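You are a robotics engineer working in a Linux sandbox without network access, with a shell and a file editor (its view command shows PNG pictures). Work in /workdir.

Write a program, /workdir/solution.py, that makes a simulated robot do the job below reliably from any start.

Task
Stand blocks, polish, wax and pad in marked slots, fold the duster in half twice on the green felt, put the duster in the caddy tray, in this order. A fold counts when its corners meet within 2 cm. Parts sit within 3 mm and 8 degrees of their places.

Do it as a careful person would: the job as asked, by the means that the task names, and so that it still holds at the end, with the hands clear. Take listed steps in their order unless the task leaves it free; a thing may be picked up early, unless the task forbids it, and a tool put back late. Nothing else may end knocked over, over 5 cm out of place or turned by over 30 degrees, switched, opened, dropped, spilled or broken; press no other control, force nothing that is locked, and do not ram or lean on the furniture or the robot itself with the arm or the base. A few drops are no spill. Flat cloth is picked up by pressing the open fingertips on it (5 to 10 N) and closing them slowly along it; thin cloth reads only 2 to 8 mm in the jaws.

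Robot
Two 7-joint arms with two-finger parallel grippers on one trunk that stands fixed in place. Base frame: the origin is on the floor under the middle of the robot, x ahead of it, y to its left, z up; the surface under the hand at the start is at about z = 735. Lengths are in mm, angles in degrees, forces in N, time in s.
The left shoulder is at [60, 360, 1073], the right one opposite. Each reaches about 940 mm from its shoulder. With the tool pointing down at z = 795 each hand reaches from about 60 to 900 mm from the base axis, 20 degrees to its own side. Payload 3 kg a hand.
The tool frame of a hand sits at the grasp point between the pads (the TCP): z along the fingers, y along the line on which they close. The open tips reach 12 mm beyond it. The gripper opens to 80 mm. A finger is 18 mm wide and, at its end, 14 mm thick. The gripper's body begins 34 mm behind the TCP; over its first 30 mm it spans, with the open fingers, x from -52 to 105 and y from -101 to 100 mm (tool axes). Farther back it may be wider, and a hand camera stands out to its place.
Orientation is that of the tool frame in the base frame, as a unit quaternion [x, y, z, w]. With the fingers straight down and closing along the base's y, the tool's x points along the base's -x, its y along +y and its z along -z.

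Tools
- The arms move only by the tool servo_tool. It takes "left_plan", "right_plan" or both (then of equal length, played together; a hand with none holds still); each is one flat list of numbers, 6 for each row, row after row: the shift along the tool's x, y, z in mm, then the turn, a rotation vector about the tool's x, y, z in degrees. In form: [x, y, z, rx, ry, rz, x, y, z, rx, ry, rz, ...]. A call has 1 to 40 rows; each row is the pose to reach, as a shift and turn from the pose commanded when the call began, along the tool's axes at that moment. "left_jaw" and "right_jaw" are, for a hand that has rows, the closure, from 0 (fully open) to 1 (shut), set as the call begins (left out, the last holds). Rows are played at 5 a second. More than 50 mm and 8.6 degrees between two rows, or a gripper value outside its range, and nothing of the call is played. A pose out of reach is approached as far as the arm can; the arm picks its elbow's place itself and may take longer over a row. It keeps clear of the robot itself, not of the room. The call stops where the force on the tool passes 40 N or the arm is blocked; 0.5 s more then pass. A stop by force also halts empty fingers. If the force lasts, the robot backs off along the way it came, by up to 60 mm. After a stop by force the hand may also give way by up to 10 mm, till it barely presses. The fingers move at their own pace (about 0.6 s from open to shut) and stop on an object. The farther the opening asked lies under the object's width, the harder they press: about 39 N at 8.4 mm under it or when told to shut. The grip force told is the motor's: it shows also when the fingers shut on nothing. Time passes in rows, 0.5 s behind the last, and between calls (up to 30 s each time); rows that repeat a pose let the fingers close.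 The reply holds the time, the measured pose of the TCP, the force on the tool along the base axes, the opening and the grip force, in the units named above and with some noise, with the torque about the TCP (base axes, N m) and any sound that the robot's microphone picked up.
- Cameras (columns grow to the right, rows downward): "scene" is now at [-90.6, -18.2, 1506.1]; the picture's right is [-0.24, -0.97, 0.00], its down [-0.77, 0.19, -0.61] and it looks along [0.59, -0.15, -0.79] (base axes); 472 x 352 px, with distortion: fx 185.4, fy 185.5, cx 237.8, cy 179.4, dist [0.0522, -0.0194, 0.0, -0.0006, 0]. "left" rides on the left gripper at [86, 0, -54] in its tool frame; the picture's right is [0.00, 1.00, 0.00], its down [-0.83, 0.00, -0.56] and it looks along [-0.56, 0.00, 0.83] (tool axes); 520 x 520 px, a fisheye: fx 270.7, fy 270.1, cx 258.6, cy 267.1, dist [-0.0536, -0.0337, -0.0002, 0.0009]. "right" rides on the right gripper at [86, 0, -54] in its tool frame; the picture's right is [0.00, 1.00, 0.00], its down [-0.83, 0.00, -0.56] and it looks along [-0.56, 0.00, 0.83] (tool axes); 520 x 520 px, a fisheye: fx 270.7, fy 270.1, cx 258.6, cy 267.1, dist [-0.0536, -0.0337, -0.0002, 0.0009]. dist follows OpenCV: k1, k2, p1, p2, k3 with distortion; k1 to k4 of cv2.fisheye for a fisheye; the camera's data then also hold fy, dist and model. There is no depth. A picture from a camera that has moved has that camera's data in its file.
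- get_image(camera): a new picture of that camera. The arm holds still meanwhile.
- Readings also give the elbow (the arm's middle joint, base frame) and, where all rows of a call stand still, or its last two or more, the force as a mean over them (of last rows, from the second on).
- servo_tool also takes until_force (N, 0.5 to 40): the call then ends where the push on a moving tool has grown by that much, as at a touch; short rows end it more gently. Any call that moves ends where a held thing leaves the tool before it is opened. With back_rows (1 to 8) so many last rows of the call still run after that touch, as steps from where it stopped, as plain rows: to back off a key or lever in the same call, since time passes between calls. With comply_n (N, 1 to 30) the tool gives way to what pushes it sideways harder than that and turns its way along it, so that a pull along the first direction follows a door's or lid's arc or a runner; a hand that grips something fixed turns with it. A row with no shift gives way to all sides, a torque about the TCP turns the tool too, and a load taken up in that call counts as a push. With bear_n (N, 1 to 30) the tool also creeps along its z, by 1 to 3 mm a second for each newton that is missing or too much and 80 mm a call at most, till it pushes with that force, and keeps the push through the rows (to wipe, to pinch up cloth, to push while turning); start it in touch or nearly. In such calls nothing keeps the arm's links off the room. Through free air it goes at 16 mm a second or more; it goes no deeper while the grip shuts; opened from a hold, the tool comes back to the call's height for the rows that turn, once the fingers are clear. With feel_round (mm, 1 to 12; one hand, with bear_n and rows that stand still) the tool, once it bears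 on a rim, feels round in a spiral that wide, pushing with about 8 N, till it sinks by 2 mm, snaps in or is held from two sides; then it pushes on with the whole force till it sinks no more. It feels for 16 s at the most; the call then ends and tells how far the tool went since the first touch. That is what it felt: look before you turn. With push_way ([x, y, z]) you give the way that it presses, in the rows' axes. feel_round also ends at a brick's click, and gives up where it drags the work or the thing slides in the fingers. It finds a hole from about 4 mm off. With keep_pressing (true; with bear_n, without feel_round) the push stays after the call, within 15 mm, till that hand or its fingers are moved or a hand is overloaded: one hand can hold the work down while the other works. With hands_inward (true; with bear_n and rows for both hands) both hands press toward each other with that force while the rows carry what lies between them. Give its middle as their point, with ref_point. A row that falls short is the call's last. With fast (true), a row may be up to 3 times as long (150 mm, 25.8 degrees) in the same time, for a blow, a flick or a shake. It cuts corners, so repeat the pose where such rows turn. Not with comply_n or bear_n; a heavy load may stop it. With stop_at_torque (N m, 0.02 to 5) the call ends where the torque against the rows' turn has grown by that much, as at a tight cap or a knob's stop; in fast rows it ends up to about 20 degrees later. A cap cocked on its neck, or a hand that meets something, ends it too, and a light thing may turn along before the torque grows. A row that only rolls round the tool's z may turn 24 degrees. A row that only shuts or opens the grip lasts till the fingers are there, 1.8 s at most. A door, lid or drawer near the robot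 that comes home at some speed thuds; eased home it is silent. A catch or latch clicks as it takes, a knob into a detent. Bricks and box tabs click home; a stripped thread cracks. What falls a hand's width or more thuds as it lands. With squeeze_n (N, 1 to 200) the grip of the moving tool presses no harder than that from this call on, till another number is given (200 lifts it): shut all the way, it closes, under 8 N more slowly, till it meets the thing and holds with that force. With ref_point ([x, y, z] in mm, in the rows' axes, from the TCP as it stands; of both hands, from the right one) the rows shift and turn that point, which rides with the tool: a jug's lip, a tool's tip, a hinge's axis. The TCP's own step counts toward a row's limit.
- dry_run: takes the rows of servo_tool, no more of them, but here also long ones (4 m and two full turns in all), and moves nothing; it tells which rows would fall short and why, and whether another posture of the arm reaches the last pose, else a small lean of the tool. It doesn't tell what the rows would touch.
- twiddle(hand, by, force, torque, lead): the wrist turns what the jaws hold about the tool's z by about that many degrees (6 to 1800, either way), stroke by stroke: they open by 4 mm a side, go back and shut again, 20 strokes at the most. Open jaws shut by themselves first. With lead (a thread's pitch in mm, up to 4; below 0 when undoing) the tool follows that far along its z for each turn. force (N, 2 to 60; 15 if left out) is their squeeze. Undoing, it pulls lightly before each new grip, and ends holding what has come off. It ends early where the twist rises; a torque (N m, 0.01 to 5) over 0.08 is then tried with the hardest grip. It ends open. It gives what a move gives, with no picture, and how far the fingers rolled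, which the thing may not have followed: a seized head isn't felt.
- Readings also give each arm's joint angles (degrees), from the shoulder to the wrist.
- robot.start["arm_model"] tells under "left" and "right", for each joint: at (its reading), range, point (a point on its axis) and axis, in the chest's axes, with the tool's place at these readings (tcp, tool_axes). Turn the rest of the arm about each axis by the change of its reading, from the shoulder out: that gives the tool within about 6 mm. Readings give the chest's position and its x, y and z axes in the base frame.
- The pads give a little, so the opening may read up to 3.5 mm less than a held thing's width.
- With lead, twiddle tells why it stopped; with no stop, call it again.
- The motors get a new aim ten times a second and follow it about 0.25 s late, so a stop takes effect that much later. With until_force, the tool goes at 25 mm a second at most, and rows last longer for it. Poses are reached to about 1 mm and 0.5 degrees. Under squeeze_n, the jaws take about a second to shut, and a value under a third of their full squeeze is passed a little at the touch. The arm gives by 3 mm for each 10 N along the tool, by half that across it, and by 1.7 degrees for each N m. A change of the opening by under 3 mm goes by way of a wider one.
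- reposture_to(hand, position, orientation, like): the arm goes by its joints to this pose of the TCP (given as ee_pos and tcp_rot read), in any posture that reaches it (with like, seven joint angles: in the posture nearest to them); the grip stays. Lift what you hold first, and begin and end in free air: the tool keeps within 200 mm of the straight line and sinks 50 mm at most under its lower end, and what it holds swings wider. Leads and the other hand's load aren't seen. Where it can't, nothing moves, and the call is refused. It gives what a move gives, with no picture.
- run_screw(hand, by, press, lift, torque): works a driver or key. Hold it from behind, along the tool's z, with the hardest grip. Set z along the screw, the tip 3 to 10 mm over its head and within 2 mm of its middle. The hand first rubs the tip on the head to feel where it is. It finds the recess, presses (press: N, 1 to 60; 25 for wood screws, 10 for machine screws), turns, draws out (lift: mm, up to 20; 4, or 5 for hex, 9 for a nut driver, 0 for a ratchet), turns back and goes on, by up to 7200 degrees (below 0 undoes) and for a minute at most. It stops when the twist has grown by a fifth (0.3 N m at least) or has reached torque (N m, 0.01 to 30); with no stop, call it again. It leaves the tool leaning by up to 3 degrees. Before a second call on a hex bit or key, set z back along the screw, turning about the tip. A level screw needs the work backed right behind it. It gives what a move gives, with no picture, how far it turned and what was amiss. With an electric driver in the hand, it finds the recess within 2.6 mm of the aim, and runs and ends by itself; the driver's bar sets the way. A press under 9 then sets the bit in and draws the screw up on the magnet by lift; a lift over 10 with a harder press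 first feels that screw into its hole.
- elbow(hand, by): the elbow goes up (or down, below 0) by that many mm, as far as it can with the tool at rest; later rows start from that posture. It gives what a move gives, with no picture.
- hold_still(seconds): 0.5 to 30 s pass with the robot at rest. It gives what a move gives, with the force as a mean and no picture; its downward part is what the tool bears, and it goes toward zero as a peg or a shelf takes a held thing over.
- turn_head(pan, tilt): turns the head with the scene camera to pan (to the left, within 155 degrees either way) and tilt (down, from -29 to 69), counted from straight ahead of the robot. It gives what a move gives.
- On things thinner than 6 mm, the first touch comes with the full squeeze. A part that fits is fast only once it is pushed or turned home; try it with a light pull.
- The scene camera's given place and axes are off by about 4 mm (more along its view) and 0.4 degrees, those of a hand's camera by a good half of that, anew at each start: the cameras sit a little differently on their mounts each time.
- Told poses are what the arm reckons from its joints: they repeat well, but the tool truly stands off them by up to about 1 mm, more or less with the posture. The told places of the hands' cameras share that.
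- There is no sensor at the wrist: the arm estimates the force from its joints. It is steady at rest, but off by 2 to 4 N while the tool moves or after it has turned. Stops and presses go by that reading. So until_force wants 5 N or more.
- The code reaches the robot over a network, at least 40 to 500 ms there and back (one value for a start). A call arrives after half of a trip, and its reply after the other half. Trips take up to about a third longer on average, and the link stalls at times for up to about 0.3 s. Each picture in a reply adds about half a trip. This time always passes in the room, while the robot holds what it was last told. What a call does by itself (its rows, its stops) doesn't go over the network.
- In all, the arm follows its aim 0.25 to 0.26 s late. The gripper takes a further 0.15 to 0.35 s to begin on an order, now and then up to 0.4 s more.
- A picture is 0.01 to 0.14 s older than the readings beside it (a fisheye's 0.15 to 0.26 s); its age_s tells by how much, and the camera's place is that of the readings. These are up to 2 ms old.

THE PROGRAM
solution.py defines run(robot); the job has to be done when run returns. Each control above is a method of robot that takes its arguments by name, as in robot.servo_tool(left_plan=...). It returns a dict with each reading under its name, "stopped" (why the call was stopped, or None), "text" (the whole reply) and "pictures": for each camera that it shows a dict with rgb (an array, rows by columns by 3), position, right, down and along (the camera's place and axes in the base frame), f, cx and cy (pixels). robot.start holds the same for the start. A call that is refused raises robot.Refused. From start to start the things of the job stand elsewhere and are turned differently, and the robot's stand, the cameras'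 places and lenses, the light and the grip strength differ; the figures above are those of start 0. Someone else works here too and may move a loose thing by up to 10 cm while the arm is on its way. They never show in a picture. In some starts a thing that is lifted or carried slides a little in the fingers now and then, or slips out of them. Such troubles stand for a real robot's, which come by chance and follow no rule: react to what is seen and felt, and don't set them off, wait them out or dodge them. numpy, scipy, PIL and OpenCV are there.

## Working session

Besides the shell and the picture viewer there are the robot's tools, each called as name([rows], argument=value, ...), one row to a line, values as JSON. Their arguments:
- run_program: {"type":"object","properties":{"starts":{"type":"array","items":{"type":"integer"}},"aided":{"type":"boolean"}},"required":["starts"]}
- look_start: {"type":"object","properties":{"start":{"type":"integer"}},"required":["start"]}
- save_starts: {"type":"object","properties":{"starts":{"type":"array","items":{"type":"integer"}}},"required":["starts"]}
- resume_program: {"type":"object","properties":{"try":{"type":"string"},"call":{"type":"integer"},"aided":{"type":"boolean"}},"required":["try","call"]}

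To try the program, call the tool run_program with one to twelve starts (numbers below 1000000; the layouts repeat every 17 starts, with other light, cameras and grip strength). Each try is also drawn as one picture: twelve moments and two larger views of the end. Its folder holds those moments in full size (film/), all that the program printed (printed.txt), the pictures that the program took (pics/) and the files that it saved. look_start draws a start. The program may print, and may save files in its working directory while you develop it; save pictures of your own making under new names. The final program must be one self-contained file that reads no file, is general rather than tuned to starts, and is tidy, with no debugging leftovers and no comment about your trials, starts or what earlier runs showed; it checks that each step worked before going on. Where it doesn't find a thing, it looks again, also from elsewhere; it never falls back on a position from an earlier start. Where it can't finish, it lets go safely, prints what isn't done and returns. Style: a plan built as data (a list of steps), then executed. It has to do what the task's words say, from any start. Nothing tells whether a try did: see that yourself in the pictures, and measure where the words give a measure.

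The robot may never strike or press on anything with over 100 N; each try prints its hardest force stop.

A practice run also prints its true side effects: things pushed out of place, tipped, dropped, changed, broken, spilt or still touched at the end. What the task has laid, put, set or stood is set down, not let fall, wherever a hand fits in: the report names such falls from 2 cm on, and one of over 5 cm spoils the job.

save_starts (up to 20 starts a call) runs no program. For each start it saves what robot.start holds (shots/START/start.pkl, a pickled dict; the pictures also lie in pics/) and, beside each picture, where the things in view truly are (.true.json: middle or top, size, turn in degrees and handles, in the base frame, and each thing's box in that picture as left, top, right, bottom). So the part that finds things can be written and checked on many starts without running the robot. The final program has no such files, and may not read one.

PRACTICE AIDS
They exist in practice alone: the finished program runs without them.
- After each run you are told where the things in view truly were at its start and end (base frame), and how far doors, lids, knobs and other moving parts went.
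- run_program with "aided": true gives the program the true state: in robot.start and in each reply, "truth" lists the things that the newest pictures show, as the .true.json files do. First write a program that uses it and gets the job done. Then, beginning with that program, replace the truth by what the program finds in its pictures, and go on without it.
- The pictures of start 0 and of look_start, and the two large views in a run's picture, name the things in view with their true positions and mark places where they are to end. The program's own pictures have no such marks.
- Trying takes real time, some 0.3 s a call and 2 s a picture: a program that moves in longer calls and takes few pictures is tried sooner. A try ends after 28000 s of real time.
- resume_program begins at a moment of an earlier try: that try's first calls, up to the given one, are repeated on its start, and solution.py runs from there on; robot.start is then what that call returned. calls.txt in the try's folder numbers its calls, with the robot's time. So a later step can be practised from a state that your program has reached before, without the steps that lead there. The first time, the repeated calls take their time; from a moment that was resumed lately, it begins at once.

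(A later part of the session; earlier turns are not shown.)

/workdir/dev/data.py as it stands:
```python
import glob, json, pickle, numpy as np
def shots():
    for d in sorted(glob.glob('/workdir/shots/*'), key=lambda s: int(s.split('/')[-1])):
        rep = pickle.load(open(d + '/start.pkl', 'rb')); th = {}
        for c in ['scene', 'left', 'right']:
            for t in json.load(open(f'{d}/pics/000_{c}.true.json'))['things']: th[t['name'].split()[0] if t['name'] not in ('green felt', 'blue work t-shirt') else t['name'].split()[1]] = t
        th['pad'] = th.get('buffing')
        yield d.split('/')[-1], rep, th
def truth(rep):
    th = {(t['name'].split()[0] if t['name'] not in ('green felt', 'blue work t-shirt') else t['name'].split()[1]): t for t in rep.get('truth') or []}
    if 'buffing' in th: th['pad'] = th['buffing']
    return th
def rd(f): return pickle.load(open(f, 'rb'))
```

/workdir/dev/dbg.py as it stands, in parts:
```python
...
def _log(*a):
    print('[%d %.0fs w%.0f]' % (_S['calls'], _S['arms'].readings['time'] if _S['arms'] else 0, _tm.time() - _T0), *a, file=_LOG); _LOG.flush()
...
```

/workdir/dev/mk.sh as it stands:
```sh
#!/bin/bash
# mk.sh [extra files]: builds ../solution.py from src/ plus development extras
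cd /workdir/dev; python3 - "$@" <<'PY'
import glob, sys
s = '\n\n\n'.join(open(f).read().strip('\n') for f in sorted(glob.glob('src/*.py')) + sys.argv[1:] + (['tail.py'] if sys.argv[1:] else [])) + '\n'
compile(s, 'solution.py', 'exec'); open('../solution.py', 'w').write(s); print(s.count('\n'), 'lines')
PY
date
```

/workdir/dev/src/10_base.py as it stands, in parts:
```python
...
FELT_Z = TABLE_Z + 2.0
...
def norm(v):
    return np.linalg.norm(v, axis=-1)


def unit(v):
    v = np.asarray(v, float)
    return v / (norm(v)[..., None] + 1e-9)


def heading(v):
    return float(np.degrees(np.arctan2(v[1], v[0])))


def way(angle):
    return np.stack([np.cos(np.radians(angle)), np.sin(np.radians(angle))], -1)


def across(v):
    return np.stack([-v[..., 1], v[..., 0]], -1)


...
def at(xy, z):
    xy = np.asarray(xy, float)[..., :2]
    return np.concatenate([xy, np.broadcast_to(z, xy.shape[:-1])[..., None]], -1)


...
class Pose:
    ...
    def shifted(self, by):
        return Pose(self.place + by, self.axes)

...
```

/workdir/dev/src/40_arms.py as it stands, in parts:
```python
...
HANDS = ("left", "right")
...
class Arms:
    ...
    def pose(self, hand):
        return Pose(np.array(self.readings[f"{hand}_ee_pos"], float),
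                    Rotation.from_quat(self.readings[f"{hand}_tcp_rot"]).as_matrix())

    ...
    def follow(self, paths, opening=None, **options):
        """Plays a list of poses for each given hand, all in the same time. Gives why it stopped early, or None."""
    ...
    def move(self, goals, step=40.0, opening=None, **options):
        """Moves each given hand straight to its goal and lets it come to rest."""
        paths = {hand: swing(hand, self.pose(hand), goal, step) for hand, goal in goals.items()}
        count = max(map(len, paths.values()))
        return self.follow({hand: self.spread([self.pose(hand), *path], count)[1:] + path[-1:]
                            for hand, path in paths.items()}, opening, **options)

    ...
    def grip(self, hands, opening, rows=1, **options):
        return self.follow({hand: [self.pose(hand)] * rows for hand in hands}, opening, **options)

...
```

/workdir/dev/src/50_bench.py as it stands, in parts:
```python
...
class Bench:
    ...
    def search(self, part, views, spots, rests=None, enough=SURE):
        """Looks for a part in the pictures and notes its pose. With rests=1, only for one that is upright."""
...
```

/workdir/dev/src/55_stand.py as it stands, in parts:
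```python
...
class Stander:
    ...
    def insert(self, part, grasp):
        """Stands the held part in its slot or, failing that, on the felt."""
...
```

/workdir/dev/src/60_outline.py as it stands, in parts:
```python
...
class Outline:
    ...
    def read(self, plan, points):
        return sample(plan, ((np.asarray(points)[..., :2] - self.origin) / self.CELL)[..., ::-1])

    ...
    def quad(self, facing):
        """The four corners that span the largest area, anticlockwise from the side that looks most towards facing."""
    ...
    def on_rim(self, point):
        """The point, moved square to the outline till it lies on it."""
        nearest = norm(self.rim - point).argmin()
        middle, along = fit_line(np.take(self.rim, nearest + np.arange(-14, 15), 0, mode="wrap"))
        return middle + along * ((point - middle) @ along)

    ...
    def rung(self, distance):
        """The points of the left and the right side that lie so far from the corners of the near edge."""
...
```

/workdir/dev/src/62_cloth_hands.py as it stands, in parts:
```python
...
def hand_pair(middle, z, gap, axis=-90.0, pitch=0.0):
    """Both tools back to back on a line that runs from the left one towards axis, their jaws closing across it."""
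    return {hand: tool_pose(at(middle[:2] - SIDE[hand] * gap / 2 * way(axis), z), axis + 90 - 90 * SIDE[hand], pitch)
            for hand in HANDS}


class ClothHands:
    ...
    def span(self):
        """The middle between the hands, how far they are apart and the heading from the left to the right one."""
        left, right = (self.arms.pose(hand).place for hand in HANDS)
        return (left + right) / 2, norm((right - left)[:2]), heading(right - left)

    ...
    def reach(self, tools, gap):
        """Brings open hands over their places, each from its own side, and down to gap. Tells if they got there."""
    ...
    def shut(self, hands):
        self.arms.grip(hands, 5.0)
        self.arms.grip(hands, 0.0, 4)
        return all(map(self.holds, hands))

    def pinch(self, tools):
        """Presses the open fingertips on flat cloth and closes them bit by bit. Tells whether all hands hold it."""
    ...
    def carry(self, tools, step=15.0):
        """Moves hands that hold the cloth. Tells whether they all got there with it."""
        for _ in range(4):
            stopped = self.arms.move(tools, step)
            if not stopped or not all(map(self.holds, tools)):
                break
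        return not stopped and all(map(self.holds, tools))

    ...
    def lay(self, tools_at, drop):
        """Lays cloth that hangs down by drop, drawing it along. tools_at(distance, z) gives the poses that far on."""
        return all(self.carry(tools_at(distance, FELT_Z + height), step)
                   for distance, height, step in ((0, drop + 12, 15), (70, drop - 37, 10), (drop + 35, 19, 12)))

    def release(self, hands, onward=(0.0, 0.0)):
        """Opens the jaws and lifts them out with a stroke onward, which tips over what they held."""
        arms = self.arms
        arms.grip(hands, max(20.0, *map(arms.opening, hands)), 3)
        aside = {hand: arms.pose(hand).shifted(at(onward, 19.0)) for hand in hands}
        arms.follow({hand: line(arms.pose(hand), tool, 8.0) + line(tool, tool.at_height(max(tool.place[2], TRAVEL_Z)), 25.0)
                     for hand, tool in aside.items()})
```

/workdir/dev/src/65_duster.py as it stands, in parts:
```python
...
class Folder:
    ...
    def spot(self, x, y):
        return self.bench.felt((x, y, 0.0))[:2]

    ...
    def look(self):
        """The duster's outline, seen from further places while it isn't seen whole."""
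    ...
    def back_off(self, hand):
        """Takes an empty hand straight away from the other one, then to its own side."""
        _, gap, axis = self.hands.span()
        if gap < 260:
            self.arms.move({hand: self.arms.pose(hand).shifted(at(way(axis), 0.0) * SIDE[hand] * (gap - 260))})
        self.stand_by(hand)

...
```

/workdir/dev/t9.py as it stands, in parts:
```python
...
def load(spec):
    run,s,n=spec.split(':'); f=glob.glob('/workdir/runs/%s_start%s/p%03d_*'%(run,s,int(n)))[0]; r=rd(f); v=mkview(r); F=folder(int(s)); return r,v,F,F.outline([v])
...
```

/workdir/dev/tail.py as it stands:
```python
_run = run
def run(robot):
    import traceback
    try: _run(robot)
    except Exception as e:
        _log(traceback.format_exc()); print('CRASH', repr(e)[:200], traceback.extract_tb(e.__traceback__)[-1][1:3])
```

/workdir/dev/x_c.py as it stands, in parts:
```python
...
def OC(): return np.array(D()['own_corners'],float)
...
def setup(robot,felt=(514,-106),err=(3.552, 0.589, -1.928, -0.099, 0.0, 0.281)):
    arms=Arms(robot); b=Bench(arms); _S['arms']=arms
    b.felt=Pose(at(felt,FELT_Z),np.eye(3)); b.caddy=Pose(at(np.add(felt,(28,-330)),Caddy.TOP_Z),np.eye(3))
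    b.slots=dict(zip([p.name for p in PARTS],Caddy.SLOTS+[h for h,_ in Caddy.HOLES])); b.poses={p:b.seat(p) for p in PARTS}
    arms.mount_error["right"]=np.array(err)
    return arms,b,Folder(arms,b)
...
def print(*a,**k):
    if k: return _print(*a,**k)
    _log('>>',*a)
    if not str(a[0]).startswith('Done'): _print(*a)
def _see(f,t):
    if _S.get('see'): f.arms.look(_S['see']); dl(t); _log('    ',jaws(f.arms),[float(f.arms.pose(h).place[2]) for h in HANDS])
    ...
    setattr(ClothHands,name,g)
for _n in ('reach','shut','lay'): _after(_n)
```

```bash
cd /workdir/dev && cat lib.py | head -60; ./f2.py 060; grep -h "Done: stand the.*pad" ../runs/060_*/log.txt; for s in 41 ; do awk '/Done: spread/{p=1} p{print} /Done: fold the duster in half\./{exit}' ../runs/060_start$s/log.txt; done; python3 - <<'E'
import pickle,glob
r=pickle.load(open(sorted(glob.glob('/workdir/runs/060_start41/p3*_right*.pkl'))[-1],'rb'))
for t in r['truth']:
    if 'duster' in t['name']: print(t)
E
python3 -c "import mujoco" ; nproc
```

```text
import glob as _g
for _f in sorted(_g.glob('/workdir/dev/src/*.py')): exec(compile(open(_f).read(), _f, 'exec'))
from data import *
from vis import save, tile
np.set_printoptions(suppress=True, precision=2, linewidth=200)
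def mkview(rep, cam=None, fix=np.zeros(6)):
    cam = cam or next(iter(rep['pictures']))
    if cam == 'scene': return View(rep['pictures'][cam])
    p = rep['pictures'][cam]
    if cam + '_ee_pos' in rep:
        return View(p, Pose(np.array(rep[cam + '_ee_pos']), Rotation.from_quat(rep[cam + '_tcp_rot']).as_matrix()), rep[cam + '_width'], rep.get('fix', fix))
    A = np.array([p['right'], p['down'], p['along']]).T @ np.array([[0, 1, 0], [-.8269, 0, -.5623], [-.5623, 0, .8269]])
    return View(p, Pose(p['position'] - A @ [85.2, 0.2, -54.4], A), rep.get('w', 80), fix)
def draw(view, pts, im=None, col=(255, 0, 255), k=2):
    im = cv2.resize(view.rgb, None, fx=k, fy=k, interpolation=cv2.INTER_CUBIC) if im is None else im
    for u, v in view.project(pts): cv2.circle(im, (int(round((u + .5) * k - .5)), int(round((v + .5) * k - .5))), 1, col, -1)
    return im
def thumb(f,px=340,half=190,tag=None):
    r=rd(f); v=mkview(r); t=truth(r).get('duster') if r.get('truth') else None
    if 'view_from' in f:
        c=np.array(t['centre'][:2]) if t else v.eye.place[:2]+(20,0)
        g=np.linspace(half,-half,px); im=sample(v.rgb,v.project(at(c+grid(g,g),FELT_Z+3))).copy()
        for i,k in enumerate(t['own_corners'] if t else []):
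            k=np.array(k); k=v.eye.place+(k-v.eye.place)*(FELT_Z+3-v.eye.place[2])/(k[2]-v.eye.place[2])
            q=((half-(k[:2]-c))/(2*half)*(px-1))[::-1].round().astype(int); cv2.circle(im,tuple(map(int,q)),2,(255,0,0),-1); cv2.putText(im,str(i),(int(q[0])+4,int(q[1])),0,.4,(255,0,0))
    elif '_see' in f: im=cv2.resize(v.rgb[250:450,160:360],(px,px),interpolation=cv2.INTER_CUBIC)
    else: im=cv2.resize(v.rgb[70:450,70:450],(px,px),interpolation=cv2.INTER_AREA)
    cv2.putText(im,tag or f.split('/')[-1][1:4],(2,11),0,.42,(255,255,255)); return im
41 307 [2 3 1 0] F1 -148,126 -141,124 140,129 151,121 | ridge -117,20 -113,22 116,9 131,7 | shut -109,24 -111,21 104,14 127,10 | laid -13,9 1,-1 -5,0 17,-8 | end -13,9 0,0 -4,0 16,-7
44 315 [2 1 3 0] F1 -148,125 -137,124 143,125 145,123 | ridge -126,-4 -121,0 121,7 128,12 | shut -122,-1 -119,0 98,20 122,15 | laid -4,-9 9,-12 -14,15 10,6 | end -5,-10 7,-15 -16,12 7,2
47 360 [0 3 1 2] F1 -150,128 -138,128 144,127 150,129 | ridge -134,11 -122,7 122,20 124,17 | shut -133,11 -111,12 113,24 113,20 | laid 15,-3 -5,-3 -4,2 -5,4 | end 14,-4 -5,-3 -4,2 -4,4
50 389 [0 1 3 2] F1 -148,130 -144,129 141,132 151,127 | ridge -114,23 -117,23 121,5 137,3 | shut -113,23 -115,24 112,10 132,6 | laid -7,8 4,0 -8,0 10,-6 | end -7,9 3,1 -7,0 12,-4
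[189 355s w461] >> Done: stand the pad in its slot.
[190 399s w485] >> Done: stand the pad in its slot.
[159 309s w392] >> Done: stand the pad in its slot.
[158 349s w436] >> Done: stand the pad in its slot.
[174 347s w421] >> Done: stand the pad in its slot.
[190 348s w457] >> Done: stand the pad in its slot.
[163 316s w394] >> Done: stand the pad in its slot.
[166 350s w460] >> Done: stand the pad in its slot.
[163 354s w436] >> Done: stand the pad in its slot.
[204 377s w486] >> Done: stand the pad in its slot.
[156 289s w362] >> Done: stand the pad in its slot.
[186 334s w423] >> Done: stand the pad in its slot.
[286 566s w1026] >> Done: spread the duster on the felt.
[288 567s w1028] look 0.93 open 0.89 top 763.0 [[727,93,740],[466,126,738],[421,-160,742],[698,-183,740]] 01:263 02:397 12:289 03:277 13:386 23:277
[288 567s w1028]    (421,-159)a89/1.0 (685,-195)a64/0.3 (729,93)a92/1.0 (464,129)a82/0.9 sides [292. 266. 293. 267.] [(array([464, 129]), array([ 421, -159]))] FLAT
[290 573s w1034] reach True [array([ 0.9,  0. , -0.2]), array([-0.1, -0.8,  1.4])]
[297 588s w1075] shut True ([(2.0, 21.0), (2.0, 21.0)], [array([606.,  98., 752.]), array([ 568., -170.,  754.])])
[302 603s w1121] lay True [(2.0, 21.0), (2.0, 21.6)]
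[307 614s w1136] look 0.53 open 0.5 top 751.0 [[367,1,738],[371,-12,738],[609,-177,742],[604,-172,738]] 01:13 02:300 12:289 03:293 13:282 23:8
[307 614s w1136]    (371,0)a83/0.4 (611,-176)a90/1.0 (693,-53)a89/1.0 (450,114)a84/1.0 sides [139. 299. 148. 296.] [(array([371,   0]), array([ 611, -176]))] 
[307 614s w1136] >> Done: fold the duster in half.
{'name': 'duster', 'centre': [601.0, -14.0, 743.0], 'corners': [[455.0, 31.0, 747.0], [573.0, -210.0, 745.0], [732.0, 80.0, 744.0], [696.0, 152.0, 736.0]], 'top_z': 763.0, 'own_corners': [[543.0, 50.0, 737.0], [696.0, 152.0, 736.0], [455.0, 31.0, 747.0], [586.0, -207.0, 739.0]], 'lies_open': 0.55}
2
```

```bash
cd /workdir/dev && cat > f1.py <<'E'
#!/usr/bin/env python3
"""f1.py RUNS: fold 1 results in the frame of the fold"""
import sys,glob,re,json; sys.path.insert(0,'/workdir/dev')
from lib import *
C=lambda s:np.array(json.loads(re.search(r'\[\[.*?\]\]',s).group(0)),float)
for run in sys.argv[1:]:
  for d in sorted(glob.glob('/workdir/runs/%s_*'%run)):
    L=open(d+'/log.txt').read().split('\n')
    for i,l in enumerate(L):
        if 'Done: spread' not in l: continue
        j=next((k for k in range(i+1,len(L)) if '>>' in L[k]),len(L)); S=L[i:j]
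        looks=[s for s in S if '] look' in s and '[[' in s]; sh=[s for s in S if '] shut' in s]
        if len(looks)<2 or not sh: continue
        a,b=C(looks[0])[:,:2],C(looks[-1])[:,:2]
        o=np.argsort(a[:,0]); near=sorted(o[:2],key=lambda k:-a[k,1]); far=sorted(o[2:],key=lambda k:-a[k,1])
        u=unit(a[near[0]]-a[near[1]]); sh0=[(a[f]-a[n])@u for f,n in zip(far,near)]; ln=[norm(a[f]-a[n]) for f,n in zip(far,near)]
        u=unit(b[near[0]]-b[near[1]]); v=-across(u)
        print(d.split('/')[-1],l.split()[0][1:],'near',*near,'shear0',np.round(sh0),'len',np.round(ln),'top-bottom: lateral',np.round([(b[f]-b[n])@u for f,n in zip(far,near)]),'along',np.round([(b[f]-b[n])@v for f,n in zip(far,near)]),'head %.0f'%heading(v),re.findall(r'\(([\d.]+), [\d.]+\)',' '.join(sh)))
E
chmod +x f1.py; ./f1.py 055 058 060; cat x_fold.py | head -60; grep -n "look\|lay\|hang" ../runs/046_start1/log.txt | head -20;  grep -n "look\|lay\|hang" ../runs/052_start1/log.txt | head
```

```text
055_start9 295 near 2 1 shear0 [-6. -1.] len [230. 242.] top-bottom: lateral [-0. -1.] along [9. 6.] head 56 ['2.0', '2.0']
058_start45 232 near 3 0 shear0 [16. 16.] len [233. 234.] top-bottom: lateral [12. 10.] along [1. 0.] head 55 ['1.9', '1.9']
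060_start39 282 near 2 3 shear0 [-14.  -6.] len [246. 241.] top-bottom: lateral [-8. -2.] along [16.  4.] head 55 ['1.8', '1.8']
060_start39 377 near 2 3 shear0 [-13.  -2.] len [246. 238.] top-bottom: lateral [-7. -1.] along [15.  4.] head 54 ['1.8', '1.8']
060_start41 286 near 1 2 shear0 [ 8. 20.] len [263. 278.] top-bottom: lateral [11.  7.] along [8. 1.] head 55 ['2.0', '2.0']
060_start44 294 near 3 2 shear0 [ 3. 26.] len [220. 213.] top-bottom: lateral [ 2. 11.] along [2. 1.] head 55 ['2.0', '2.0']
060_start47 339 near 2 3 shear0 [-10. -16.] len [233. 231.] top-bottom: lateral [ -6. -12.] along [2. 0.] head 55 ['2.0', '1.9']
060_start50 294 near 2 1 shear0 [-3. 12.] len [238. 235.] top-bottom: lateral [2. 1.] along [1. 4.] head 55 ['1.9', '1.9']
060_start50 368 near 3 0 shear0 [3. 6.] len [234. 233.] top-bottom: lateral [9. 3.] along [6. 1.] head 54 ['1.9', '1.9']
def fold1(f,opening=44):
    arms=f.arms; o=f.look(); q=o.quad(180)
    a,b=(o.on_rim(n.tip+unit(m.tip-n.tip)*DUSTER_SIDE/2) for n,m in ((q[0],q[3]),(q[1],q[2])))
    gap=norm(b-a)-17; mid=(a+b)/2+4*unit(b-a); ax=heading(b-a)
    if not f.pinch(hand_pair(mid,0,gap,ax),opening): return False
    gap+=4
    if not f.carry(hand_pair(f.spot(-105,25),FELT_Z+185,gap),15): return
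    arms.look('left'); dl('hung'); _log(jaws(arms),[F(arms,h) for h in HANDS])
    f.lay(lambda d,z: hand_pair(f.spot(d-105,25),z,gap),145); f.release(HANDS,(35,0)); return True
def fold2(f,opening=44,P=(0,-26)):
    arms=f.arms; o=f.look(); q=o.quad(180)
    a=o.on_rim((q[0].tip+q[1].tip)/2); b=o.on_rim((q[2].tip+q[3].tip)/2); u=unit(b-a); a=a+5*u; b=b-11*u
    gap=norm(b-a); mid=(a+b)/2; ax=heading(u); _log(a,b); _S['see']='left'
    if not f.pinch(hand_pair(mid,0,gap,ax,P),opening): return False
    gap+=3; s=across(u)
    if not f.carry(hand_pair(mid-s*50,FELT_Z+175,gap,ax,P),15): return
    arms.look('left'); dl('hung'); _log(jaws(arms),[F(arms,h) for h in HANDS])
    f.lay(lambda d,z: hand_pair(mid+s*(d-105),z,gap,ax,P),145); f.release(HANDS,35*s); return True
def run(robot):
    arms,b,f=setup(robot)
    fold1(f) and fold2(f) and f.look()
1:[3 582s w5] look 0.86 open 0.82 top 753.0 [[419,-242,738],[592,-212,740],[623,77,742],[388,47,738]] 01:175 02:378 12:290 03:290 13:329 23:236
6:[19 623s w101] lay True [(1.8, 37.5), (1.6, 37.4)]
7:[24 634s w117] look 0.53 open 0.5 top 749.0 [[456,-223,741],[462,-219,739],[457,74,738],[457,73,738]] 01:7 02:297 12:293 03:296 13:292 23:1
21:[43 675s w261] lay True [(1.6, 37.1), (3.2, 36.9)]
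22:[48 690s w283] look 0.32 open 0.3 top 779.0 [[458,-131,739],[515,-160,739],[551,-81,738],[464,-132,738]] 01:63 02:105 12:86 03:6 13:58 23:100
1:[3 582s w4] look 0.86 open 0.82 top 753.0 [[419,-242,738],[592,-212,740],[623,77,742],[388,47,738]] 01:175 02:378 12:290 03:290 13:329 23:236
4:[17 622s w77] lay True [(1.8, 37.6), (1.6, 37.1)]
5:[22 634s w89] look 0.53 open 0.51 top 751.0 [[598,-220,741],[598,-212,739],[357,-50,738],[355,-50,738]] 01:8 02:294 12:290 03:296 13:292 23:2
16:[47 692s w218] lay True [(1.8, 37.5), (3.0, 37.6)]
17:[52 706s w239] look 0.28 open 0.26 top 756.0 [[444,-143,738],[441,-123,738],[433,-134,738],[437,-134,739]] 01:20 02:14 12:13 03:11 13:11 23:4
```

```bash
cd /workdir/runs && for r in 023 024 026 027 028; do for d in ${r}_*; do echo "== $d"; cut -c1-230 $d/log.txt | grep -v "stop: .*touch" | head -30; done; done
```

```text
== 023_start1
[7 559s w125] pinch 34 None None [750.3 750.6] [8.2 5.9] 5.1s [('l', 750.6, 11.8, 3.8), ('r', 750.7, 2.0, 19.6)] [(1.8, 1.8), (2.0, 20.0)]
[8 561s w129]    stop: stopped in row 3 (left hand): the held thing left the tool ['stopped in row 3 (left hand): the held thing left the tool; the commanded pose is now the measured one'] (array([554.8,  66.4, 768.9]), 0.0) (arra
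[9 561s w131] hung open 0.8 top 767.0 [[658, -205, 738], [423, -204, 742], [428, 89, 736], [649, 67, 750]]
[9 561s w131] dist {'10': 235, '20': 373, '21': 293, '30': 272, '31': 352, '32': 222}
[12 567s w149] graze open 0.49 top 860.0 [[491, -253, 738], [434, -227, 738], [440, 47, 738], [629, -69, 738]]
[14 572s w163] down open 0.45 top 769.0 [[490, -258, 740], [482, -250, 753], [430, 19, 738], [629, -69, 738]]
[18 580s w174] fold1 open 0.47 top 769.0 [[490, -259, 740], [479, -250, 753], [430, 20, 738], [629, -69, 738]]
[18 580s w174] dist {'10': 19, '20': 285, '21': 274, '30': 235, '31': 235, '32': 217}
== 024_start1
[8 557s w29] A 3.0s  1.8/37  1.8/37 |  1.8/37  1.8/37 | up  1.8/36  1.8/37
[20 577s w82] B 6.2s  0.0/16  2.0/20 |  0.0/16  2.0/19 |  0.0/17  2.0/20 | up  0.0/17  2.0/20
[31 596s w139] C 4.3s  1.6/19  2.0/19 |  1.6/19  2.0/19 | up  1.6/19  2.0/19
[45 618s w215] D 8.5s 23.8/ 1 24.2/ 2 | 14.2/ 1 12.4/ 2 |  5.6/ 0  4.6/ 0 |  1.6/38  1.8/37 |  1.6/37  1.8/37 | up  1.6/36  1.8/37
[56 639s w276] A 6.8s  2.0/11  7.6/31 |  2.0/11  7.6/32 | up  2.0/11  2.0/11
[68 661s w326] B 8.1s  2.2/ 6  2.2/ 8 |  1.6/37  1.8/37 |  1.6/37  1.8/37 | up  1.6/36  1.8/37
[79 679s w364] C 3.5s  2.0/19  2.0/18 |  2.0/19  2.0/18 | up  2.0/19  2.0/18
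[93 702s w418] D 9.2s 22.6/ 0 23.4/ 0 | 12.0/ 0 13.6/ 1 |  5.6/ 0  5.0/ 0 |  1.6/37  2.0/36 |  1.6/37  2.0/37 | up  1.6/37  2.0/37
[104 723s w471] A 6.7s  2.8/ 4  1.8/37 |  2.8/ 4  1.8/37 | up  1.8/37  1.8/37
[116 744s w522] B 6.3s  2.2/ 9  2.2/ 9 |  1.8/37  1.8/37 |  1.8/37  1.8/37 | up  1.8/38  1.8/37
[127 762s w566] C 4.0s  3.0/20  1.8/19 |  3.0/20  1.8/19 | up  2.0/18  1.8/20
[141 790s w631] D 10.0s 25.2/ 4 22.0/ 2 | 11.6/ 2 12.8/ 1 |  6.0/ 0  6.2/ 0 |  2.0/36  1.8/34 |  2.0/36  1.8/35 | up  2.0/36  1.8/35
[148 803s w649] end open 0.76 top 762.0 [[645, -234, 738], [416, -169, 740], [476, 116, 736], [651, 45, 751]]
== 026_start1
[8 602s w121] pinch 40 [753.6 752.5] [5.6 9.8] [(array([  2.1,  -0.8, 753.5]), 1.8, 36.7), (array([ -1.3,   0.2, 752.9]), 0.0, 28.6)]
[17 623s w188] pinch 55 [752.8] [8.7] [(array([ -1.3,   0.1, 753. ]), 6.2, 4.9)]
[17 623s w188] [[32.0, 41.2, 12.8, 113.2, -65.6, 23.7, 101.0], [-6.4, 58.6, 42.9, 92.7, -45.0, 68.9, -170.6]]
[20 626s w212] hung open 0.12 top 918.0 [[510, -113, 746], [487, -109, 777], [467, -77, 771], [523, -46, 742]]
[20 626s w212] dist {'10': 38, '20': 61, '21': 38, '30': 68, '31': 80, '32': 70}
[22 631s w231] turned open 0.12 top 921.0 [[417, -61, 748], [417, -30, 780], [458, -7, 774], [480, -75, 742]]
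[26 639s w263] down open 0.25 top 765.0 [[454, -44, 740], [479, -23, 738], [482, 1, 741], [483, -77, 737]]
[30 648s w276] fold2 open 0.26 top 765.0 [[452, -44, 738], [477, -22, 738], [482, 1, 742], [483, -77, 737]]
[30 648s w276] dist {'10': 33, '20': 54, '21': 23, '30': 45, '31': 55, '32': 78}
== 027_start1
[10 600s w27] pinch 36 [754.5] [5.8] [(array([  0.6,  -0.1, 751.3]), 0.0, 28.8)]
[12 607s w34]    stop:  ['left hand out of reach, approached as far as the arm can: row 14 (row 14: the arm would meet the other arm; short by 27.0 mm and 2.0 degrees)'] (array([399.8, -99.4, 816.8]), 80.0)
[13 607s w35] 461.5 open 0.46 top 757.0 [[470, -233, 741], [468, -219, 743], [471, 68, 740], [487, 44, 738]]
[14 612s w38]    stop:  ["left hand out of reach, approached as far as the arm can: row 8 (row 8: the arm would meet the robot's body; short by 3.0 mm and 0.0 degrees)"] (array([399. , 187. , 877.6]), 80.0)
[28 636s w86] pinch 36 [751.6] [16.7] [(array([  1.3,   1.1, 751.6]), 2.0, 36.8)]
[31 640s w99] 477.0 open 0.45 top 790.0 [[463, -224, 742], [453, -197, 741], [458, 31, 757], [489, 41, 738]]
[46 668s w155] pinch 36 [750.4] [8.7] [(array([  1.3,   0.5, 750.7]), 10.8, 24.7)]
[49 672s w173] 469.0 open 0.46 top 801.0 [[463, -224, 742], [440, -174, 741], [450, 63, 738], [489, 41, 738]]
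[64 704s w247] pinch 36 [751.1] [6.7] [(array([  1. ,  -0.1, 750.8]), 2.0, 36.8)]
[67 708s w260] 447.5 open 0.45 top 792.0 [[458, -221, 741], [434, -178, 777], [450, 71, 738], [487, 40, 737]]
[82 737s w307] pinch 36 [750.8] [8.] [(array([  1. ,   0.5, 750.8]), 1.6, 36.9)]
[84 741s w317]    stop: stopped in row 6 (left hand): the force on the tool passed its limit at 44 N (the readings are from after the stop) (hand on the other arm) [] (array([401.4,  49.4, 818.6]), 80.0)
[85 741s w318] 448.5 open 0.47 top 785.0 [[457, -220, 742], [419, -178, 740], [433, 38, 738], [486, 39, 737]]
[91 753s w340]    stop:  ["left hand out of reach, approached as far as the arm can: row 1 (row 1: the arm would meet the robot's body; short by 28.0 mm and 6.0 degrees)"] (array([401.9, 189.3, 880.1]), 80.0) (array([461.9, -43.9,
[93 757s w343] unwind (right) -> None [-3.8, -22.6, 3.9, 149.5, 1.7, 53.0, -1.4]
[94 758s w344]    stop:  ["left hand out of reach, approached as far as the arm can: row 1 (row 1: the arm would meet the robot's body; short by 31.0 mm and 0.0 degrees)"] (array([401.9, 189.4, 880.1]), 80.0)
[95 762s w347] unwind (left) -> None [-2.7, -22.5, 2.7, 149.4, 1.3, 53.1, -1.3]
[97 765s w350] end open 0.47 top 765.0 [[457, -220, 742], [419, -178, 740], [432, 34, 738], [486, 39, 738]]
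[97 765s w350] dist {'10': 56, '20': 255, '21': 212, '30': 260, '31': 227, '32': 54}
== 028_start1
[11 603s w41] sweep 750.6 [510.1 -80.  750.8] 2.4 36.8
[14 605s w55] 470.5 open 0.4 top 795.0 [[466, -205, 739], [469, -190, 741], [471, 45, 738], [487, 22, 738]]
[14 605s w55] 2.4
[30 635s w145] sweep 750.8 [ 486.  -184.8  750.7] 3.6 6.7
[33 637s w157] 464.5 open 0.41 top 789.0 [[481, -214, 768], [484, -201, 771], [470, 64, 738], [487, 24, 738]]
[33 637s w157] 3.4
[51 671s w249] sweep 751.9 [488.4  -0.1 752.1] 2.8 36.9
[54 673s w261] 474.5 open 0.41 top 799.0 [[461, -208, 741], [450, -177, 743], [467, 25, 759], [482, 9, 756]]
[54 673s w261] 2.8
[60 684s w289] end open 0.44 top 766.0 [[461, -208, 742], [451, -179, 743], [463, 47, 738], [483, 14, 738]]
[60 684s w289] dist {'10': 30, '20': 255, '21': 226, '30': 223, '31': 195, '32': 38}
```

```bash
cd /workdir/dev && ./f2.py 060 300 >/dev/null
```

```text
(no output)
```

View /tmp/m.png

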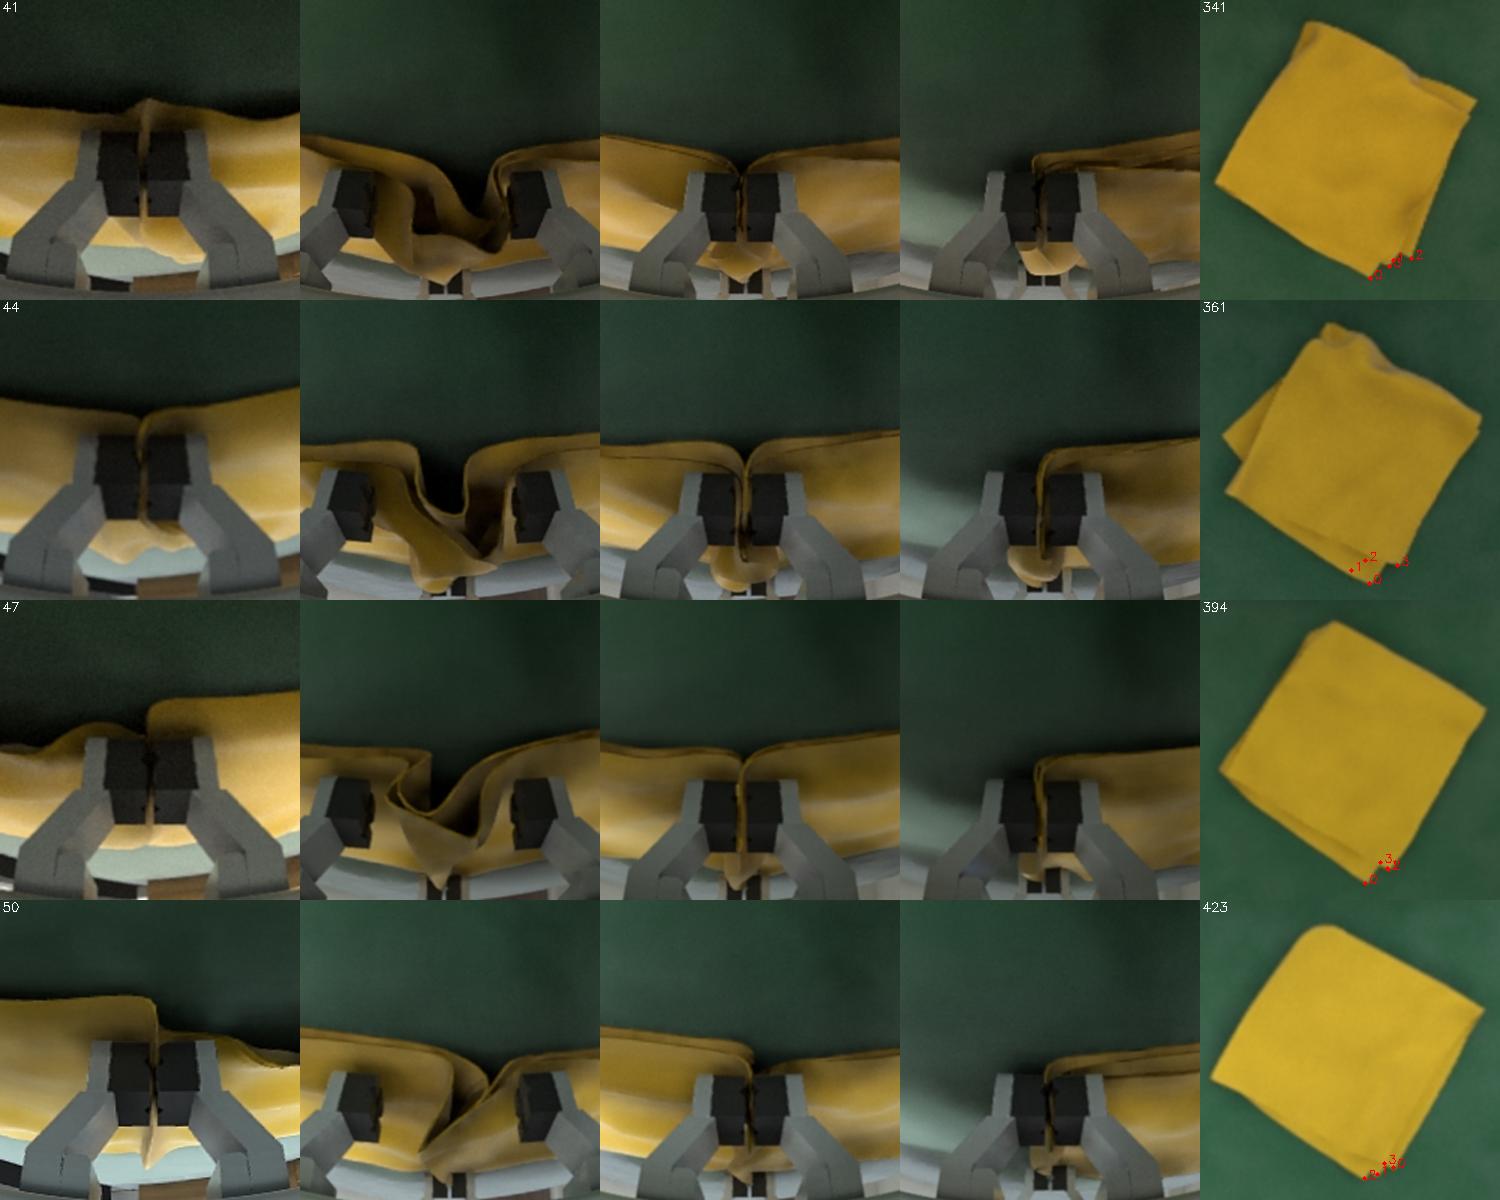

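```bash
cd /workdir/runs && for r in 047 048 049 050; do for d in ${r}_*; do echo "== $d"; cut -c1-200 $d/log.txt | grep -v "stop: .*touch" | head -24; ls $d | grep -v pkl | tr '\n' ' '; done; done
```

```text
== 047_start1
[8 649s w119] 17 open 0.49 top 749.0 [[456,-221,741],[462,-219,739],[457,73,738],[454,63,738]] 01:6 02:294 12:292 03:284 13:282 23:10
[8 649s w119]      [(19.8, 0.0), (16.8, 0.0)] [985.6, 750.7]
[13 656s w135] shut open 0.47 top 754.0 [[447,-212,740],[462,-219,739],[457,73,738],[449,55,738]] 01:16 02:285 12:292 03:267 13:274 23:19
[13 656s w135]      [(19.8, 0.1), (1.8, 36.8)] [985.6, 750.8]
[13 656s w135] sweep [(1.8, 36.8)] [array([481.8, -74.9, 750.8])]
[22 675s w184] crest open 0.48 top 757.0 [[448,-209,739],[463,-219,739],[458,72,738],[451,54,738]] 01:18 02:281 12:291 03:263 13:273 23:19
[22 675s w184]      [(20.8, 1.4), (1.8, 37.1)] [753.1, 754.1]
[26 681s w206] shut open 0.48 top 756.0 [[448,-209,739],[463,-219,739],[458,72,738],[452,55,738]] 01:18 02:281 12:291 03:264 13:274 23:18
[26 681s w206]      [(0.0, 28.4), (1.8, 36.8)] [754.4, 754.1]
[26 681s w206] pinch False ([(0.0, 28.4)], [array([587., -75., 754.])])
calls.txt film film.png log.txt pics printed.txt solution.py == 048_start1
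[1 641s w8]    stop: row 20 (right hand): the force on the tool passed its limit at 51 N (the readings are from after the stop) (hand on the other arm) [] [524.  41. 859.] 43.8/0N [496. -96. 866.] 44.
[3 646s w12] unwind (right) -> None [-2.7, -22.3, 2.7, 149.3, 1.2, 53.0, -0.9]
[5 651s w17] unwind (left) -> None [-2.9, -22.6, 2.8, 149.4, 1.5, 53.3, -1.4]
[8 659s w26] before open 0.5 top 749.0 [[456,-223,741],[462,-219,739],[457,74,738],[457,73,738]] 01:7 02:297 12:293 03:296 13:292 23:1
[8 659s w26]      [(43.8, 0.0), (44.0, 0.1)] [828.3, 777.2]
[13 667s w46] back open 0.49 top 753.0 [[465,-218,740],[463,-216,739],[466,69,738],[468,67,739]] 01:3 02:287 12:285 03:285 13:283 23:3
[13 667s w46]      [(43.8, 0.1), (44.0, 0.1)] [752.4, 777.5]
[18 674s w67] down open 0.49 top 753.0 [[466,-217,740],[463,-216,739],[467,69,738],[469,67,739]] 01:3 02:286 12:285 03:284 13:283 23:3
[18 674s w67]      [(43.8, 0.1), (44.0, 0.1)] [752.6, 756.7]
[20 676s w74] free open 0.49 top 751.0 [[466,-217,740],[463,-216,739],[467,69,738],[469,67,739]] 01:3 02:286 12:285 03:284 13:283 23:3
[20 676s w74]      [(43.8, 0.1), (44.0, 0.0)] [770.2, 756.1]
[27 687s w107] crest open 0.48 top 752.0 [[473,-218,740],[469,-216,739],[475,72,738],[481,66,739]] 01:4 02:290 12:288 03:284 13:282 23:8
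[27 687s w107]      [(21.6, 0.0), (22.0, 0.1)] [751.9, 753.9]
[28 687s w109] crest open 0.48 top 752.0 [[473,-218,740],[469,-216,739],[475,72,738],[481,66,739]] 01:4 02:290 12:288 03:284 13:282 23:8
[28 687s w109]      [(21.6, 0.0), (22.0, 0.1)] [751.9, 753.9]
[32 693s w125] shut open 0.47 top 759.0 [[476,-217,740],[471,-216,739],[475,72,738],[481,66,739]] 01:5 02:289 12:288 03:283 13:282 23:8
[32 693s w125]      [(1.8, 37.0), (0.0, 29.2)] [752.8, 757.3]
[33 693s w127] shut open 0.47 top 759.0 [[476,-217,740],[471,-216,739],[475,72,738],[481,66,739]] 01:5 02:289 12:288 03:283 13:282 23:8
[33 693s w127]      [(1.8, 37.0), (0.0, 29.2)] [752.8, 757.3]
calls.txt film film.png log.txt pics printed.txt solution.py == 049_start1
[2 643s w6]    stop:  ['left hand out of reach, approached as far as the arm can: row 19 (row 19: the arm would meet the other arm; short by 14.0 mm and 5.0 degrees)'] [563.   1. 888.] 43.8/0N
[3 644s w7]    stop:  ['left hand out of reach, approached as far as the arm can: row 1 (row 1: the arm would meet the other arm; short by 4.0 mm and 0.0 degrees)'] [563.   2. 923.] 43.8/0N
[4 648s w8] unwind (left) -> None [-2.8, -22.6, 2.8, 149.4, 1.2, 53.2, -1.0]
[5 653s w12]    stop:  ['left hand out of reach, approached as far as the arm can: row 20 (row 20: the arm would meet the other arm; short by 17.0 mm and 6.0 degrees)'] [569.  -4. 896.] 43.8/0N
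[6 654s w13]    stop:  ['left hand out of reach, approached as far as the arm can: row 1 (row 1: the arm would meet the other arm; short by 11.0 mm and 0.0 degrees)'] [569.  -3. 922.] 43.8/0N
[7 658s w15] unwind (left) -> None [-2.7, -22.4, 2.5, 149.3, 1.4, 53.1, -1.0]
[8 664s w18]    stop:  ['left hand out of reach, approached as far as the arm can: row 20 (row 20: the arm would meet the other arm; short by 18.0 mm and 6.0 degrees)'] [566.  -4. 818.] 43.8/0N
[9 665s w19]    stop:  ['left hand out of reach, approached as far as the arm can: row 1 (row 1: the arm would meet the other arm; short by 10.0 mm and 3.0 degrees)'] [566.  -5. 818.] 43.8/0N
[16 676s w25] pinch False ([(0.0, 28.4)], [array([566.,  -5., 806.])])
calls.txt film film.png log.txt pics printed.txt solution.py == 050_start1
[11 660s w55] pinch True ([(1.6, 36.7)], [array([589., -75., 754.])])
[12 662s w62]    stop:  ['right hand out of reach, approached as far as the arm can: row 5 (row 5: the arm would meet the other arm; short by 5.0 mm and 0.0 degrees)'] [ 416. -117.  884.] 80.0/0N
[13 664s w65]    stop:  ['right hand out of reach, approached as far as the arm can: row 1 (row 1: the arm would meet the other arm; short by 24.0 mm and 0.0 degrees)'] [ 416. -117.  890.] 80.0/0N
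[14 666s w72] unwind (right) -> None [-2.9, -22.5, 2.8, 149.3, 1.5, 53.2, -1.2]
[15 668s w79]    stop:  ['right hand out of reach, approached as far as the arm can: row 7 (row 7: the arm would meet the other arm; short by 28.0 mm and 1.0 degrees)'] [ 428. -135.  910.] 80.0/0N
[16 669s w82]    stop:  ['right hand out of reach, approached as far as the arm can: row 1 (row 1: the arm would meet the other arm; short by 32.0 mm and 0.0 degrees)'] [ 428. -135.  910.] 80.0/0N
[17 672s w89] unwind (right) -> None [-3.8, -22.4, 3.8, 149.3, 1.8, 53.1, -1.1]
[19 675s w98] pinched open 0.48 top 758.0 [[470,-219,740],[471,-219,739],[467,72,738],[471,66,739]] 01:1 02:291 12:291 03:285 13:285 23:7
[22 679s w110] (0, 10) open 0.48 top 765.0 [[470,-219,740],[471,-218,739],[468,71,738],[472,66,739]] 01:1 02:290 12:289 03:285 13:284 23:6
[25 682s w117] (15, 10) open 0.47 top 766.0 [[477,-212,740],[478,-213,739],[476,66,738],[480,60,739]] 01:1 02:278 12:279 03:272 13:273 23:7
[28 686s w125] (30, 10) open 0.46 top 766.0 [[485,-205,740],[486,-206,739],[486,60,738],[490,55,739]] 01:1 02:265 12:266 03:260 13:261 23:6
[31 690s w134] (50, 10) open 0.46 top 767.0 [[499,-200,740],[500,-201,739],[504,57,738],[508,53,739]] 01:1 02:257 12:258 03:253 13:254 23:5
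[33 693s w142]    stop:  ['right hand out of reach, approached as far as the arm can: row 1 (row 1: the arm would meet the other arm; short by 7.0 mm and 0.0 degrees)'] [502. -76. 800.] 80.0/0N
[34 693s w144] (75, 10) open 0.46 top 769.0 [[522,-197,740],[523,-198,739],[527,56,738],[532,51,739]] 01:1 02:253 12:254 03:248 13:249 23:7
[37 697s w153] (75, 40) open 0.43 top 795.0 [[531,-196,740],[532,-197,739],[536,55,738],[541,49,739]] 01:1 02:251 12:252 03:245 13:246 23:7
[40 701s w161] (85, 70) open 0.38 top 825.0 [[553,-182,740],[554,-184,739],[557,44,738],[561,37,739]] 01:2 02:226 12:228 03:219 13:221 23:8
calls.txt film film.png log.txt pics printed.txt solution.py 
```

```bash
cd /workdir/dev && grep -h "ERR\|Done: spread" ../runs/058_start45/log.txt; sed -n 225,240p ../runs/058_start45/calls.txt | cut -c1-120; cat x_e.py | head -40; cat mock.py | head -70; cat show.sh
```

```text
[7 15s w25] measure_caddy True ('ERR', [464.0, -60.0], [0.206, 0.777, -1.511, -0.072, 0.09, 0.065])
[232 462s w893] >> Done: spread the duster on the felt.
225 442.7 s servo_tool
226 445.4 s servo_tool
227 451.6 s servo_tool
228 453.3 s servo_tool
229 455.8 s servo_tool
230 459.0 s servo_tool
231 462.5 s servo_tool
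232 462.6 s get_image
233 463.9 s servo_tool
234 464.0 s get_image
235 467.8 s servo_tool
236 470.3 s servo_tool
237 471.9 s servo_tool
238 477.6 s servo_tool
239 479.8 s servo_tool
240 481.8 s servo_tool
def run(robot):
    arms,b,f=setup(robot,(464,-156),[0,0,0,0,0,0]); H=f.hands
    p=arms.pose('right')
    def push(): return arms.readings['right_contact_force'][2]
    def trial(tool,force,widths):
        arms.move({'right':tool.shifted(12*UP)},opening=44); arms.move({'right':tool}); zero=push(); tr=[]
        arms.touch('right',tool.shifted(-9*UP),5.0,0.5)
        for i in range(8):
            m=force-(push()-zero); tr.append((arms.pose('right').place[2],push()))
            if abs(m)<3: break
            arms.follow({'right':[arms.pose('right').shifted(-np.clip(m/15,-.6,.6)*UP)]})
        _log('press',zero,np.array(tr).round(1).tolist()); tr=[]
        for w in widths:
            arms.grip(['right'],w); tr.append((arms.pose('right').place[2],push(),arms.opening('right')))
        _log('close',np.array(tr).round(1).tolist())
        arms.move({'right':arms.pose('right').shifted(5*UP)}); H.shut(['right']); arms.grip(['right'],30,2); arms.move({'right':arms.pose('right').shifted(30*UP)})
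    trial(p,8,(36,29,22))
    trial(H.hovering(tool_pose((385,-60,0),25),4),8,(36,29,22))
"""smoke test: replays stored pictures against a kinematic stand-in for the robot, to catch crashes in the cloth stage"""
import sys,glob,os,pickle,numpy as np,re
os.makedirs('/tmp/mock',exist_ok=True); os.chdir('/tmp/mock')
exec(compile(open('/workdir/solution.py').read(),'solution.py','exec'))
d='/workdir/runs/058_start45/'
def P(n): return pickle.load(open(glob.glob(d+'p%03d_*'%n)[0],'rb'))
class R:
    class Refused(Exception): pass
    def __init__(s,seq): s.seq=list(seq); s.start=P(174); s.r=dict(s.start); s.r.pop('pictures'); s.r.update(stopped=None,text=''); s.last=174; s.rng=np.random.default_rng(int(sys.argv[1]))
    def get_image(s,camera):
        if sys._getframe(2).f_code.co_name!='_see': s.last=s.seq.pop(0) if s.seq else s.rng.choice([174,190,211,234,255,282])
        r=P(s.last); return dict(pictures={camera:next(iter(r['pictures'].values()))},truth=r['truth'],rr=r)
    def servo_tool(s,**o):
        for h in HANDS:
            if h+'_plan' in o:
                rows=np.reshape(o[h+'_plan'],(-1,6)); assert len(rows)<=40
                ps=[Pose(np.zeros(3),np.eye(3))]+[Pose(r[:3],turn(r[3:])) for r in rows]
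                for a,b in zip(ps,ps[1:]): assert norm(b.place-a.place)<=50 and norm(turn_vector(a.axes.T@b.axes))<=8.6,(o.keys(),rows)
                p=Pose(np.array(s.r[h+'_ee_pos']),Rotation.from_quat(s.r[h+'_tcp_rot']).as_matrix())@ps[len(ps)//3 if 'until_force' in o else -1]
                s.r[h+'_ee_pos']=p.place; s.r[h+'_tcp_rot']=Rotation.from_matrix(p.axes).as_quat()
                if h+'_jaw' in o: s.r[h+'_width']=80*(1-o[h+'_jaw']) or s.rng.choice([0,2.,7.],p=[.15,.75,.1])
        s.r['time']+=.1; return dict(s.r)
    def reposture_to(s,hand,position,orientation,like): s.r.update({hand+'_ee_pos':position,hand+'_tcp_rot':orientation}); return dict(s.r)
    def dry_run(s,**o): return dict(text='every row is in reach')
r=R([174,174,190,211,234,234,255,255,282]); r.r['right_joint angles'][2]=90
def _v(self,camera,rep):
    q=rep['rr']; c=next(iter(q['pictures'])); return View(q['pictures'][c],Pose(np.array(q[c+'_ee_pos']),Rotation.from_quat(q[c+'_tcp_rot']).as_matrix()),80.,q['fix'])
Arms.view=_v
arms,b,f=setup(r,(464,-56)); b.track_caddy=lambda *a:True
for st in build_plan(b,Stander(arms,b),f)[5:]:
    try: st.action(); _print('ok',st.name)
    except StepFailed as e: _print('failed',st.name,e); f.set_down()
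#!/bin/bash
# show.sh RUN [px] [cols]: log + montage
cd /workdir/runs/$1*; date +%T; cut -c1-220 log.txt | grep -v "touch \[\]\|)a[0-9]" | sed -E 's/ [0-9]+s w[0-9]+\]/]/; s/array//g'
python3 - "${2:-340}" "${3:-4}" "${HALF:-190}" p*.pkl <<'P'
import sys; sys.path.insert(0,'/workdir/dev')
from lib import *
px,cols,half=map(int,sys.argv[1:4]); save('/tmp/m.png',tile([thumb(f,px,half) for f in sys.argv[4:]],cols))
P
tail -1 calls.txt
```

```bash
cd /workdir/dev && cat > x_e.py <<'E'
def shake(f,axis,amp=18.0,cycles=6):
    a=f.arms; offs=[amp*(1-k/(2*cycles))*(-1)**k for k in range(2*cycles) for _ in (0,1)]+[0,0,0]
    a.follow({h:[a.pose(h).shifted(at(way(axis),0.0)*o) for o in offs] for h in HANDS})
def lat(f,tag):
    f.arms.look('left'); m,g,ax=f.hands.span(); c=OC()-m
    _log(tag,' '.join('%d:%d,%d,%d'%(i,k[:2]@way(ax),k[:2]@way(ax+90),k[2]) for i,k in enumerate(c)))
def fold1(f,facing,centre,probe=False):
    H=f.hands; o=f.look()
    left,right=map(o.on_rim,o.rung(f.HALF)); gap=norm(right-left)-17
    if not H.pinch(hand_pair((left+right)/2,0,gap,heading(right-left))): return False
    gap+=4; middle,_,axis=H.span()
    T=lambda d,z:hand_pair(f.spot(*centre)+(d-105)*way(facing),z,gap,facing-90)
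    H.carry(hand_pair(middle,FELT_Z+120,gap,axis)); H.carry(T(0,FELT_Z+185))
    if probe:
        lat(f,'hung'); f.arms.grip(HANDS,None,15); lat(f,'waited')
    shake(f,facing-90)
    if probe: lat(f,'shaken')
    H.lay(T,f.HALF); H.release(HANDS,35*way(facing)); f.back_off('left'); return True
def sweep(f,tools,inward,press=7.0):
    H,a=f.hands,f.arms
    if not H.reach(tools,5.0): return False
    a.grip(tools,None,5,bear_n=press); _see(f,'down'); w0=H.OPENING
    for w in (36,29,22,16,10):
        a.follow({h:[a.pose(h).shifted(at(inward,0.0)*(w0-w)/2)] for h in tools},w,bear_n=press); w0=w
        if w in (22,10): _see(f,'w%d'%w)
    a.move({h:a.pose(h).shifted(at(inward*3,2.0)) for h in tools})
    return H.shut(tools)
def fold2(f,facing):
    H,a=f.hands,f.arms; o=f.look(); t=np.array([c.tip for c in o.quad(facing)])
    up=-across(unit(t[1]+t[2]-t[0]-t[3])); on=across(up)
    A=[o.on_rim(t[0]-up*30)+up*16,o.on_rim(t[3]+up*30)-up*19]; B=[o.on_rim(t[1]-up*30)+up*16,o.on_rim(t[2]+up*30)-up*19]
    gap=norm(A[0]-A[1]); pin=33; _log('A',*A,'B',*B,gap)
    def T(s,z,back=0):
        p=[(x+on*29)*(1-s)+(y-on*29)*s-on*back for x,y in zip(A,B)]
        return hand_pair((p[0]+p[1])/2,z,gap,heading(p[1]-p[0]),-12.0)
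    _S['see']='right'
    if not sweep(f,T(0,0,29-(pin-22)),on): return False
    Z=FELT_Z+14
    for s,h in ((.06,40),(.21,85),(.5,108),(.78,70),(.93,30),(1,7)):
        if not H.carry(T(s,Z+h),12): return False
        if s in (.5,1): _see(f,'s%.1f'%s)
    a.move(T(1,Z+7,16),20,36); a.grip(HANDS,None,4); _see(f,'open')
    a.move(T(1,Z+9,-50),8); _see(f,'stroked'); _S['see']=None
    H.release(HANDS); f.back_off('left'); return True
def run(robot):
    arms,b,f=setup(robot,(464,-60),[0.206, 0.777, -1.511, -0.072, 0.09, 0.065])
    fold1(f,65,(25,10),True) and fold2(f,65) and f.look()
E
sed -i "s/^for _n in ('reach','shut','lay'): _after(_n)/for _n in ('shut',): _after(_n)/" x_c.py; ./mk.sh dbg.py x_c.py x_e.py
```

```text
2184 lines
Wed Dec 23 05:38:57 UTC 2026
```

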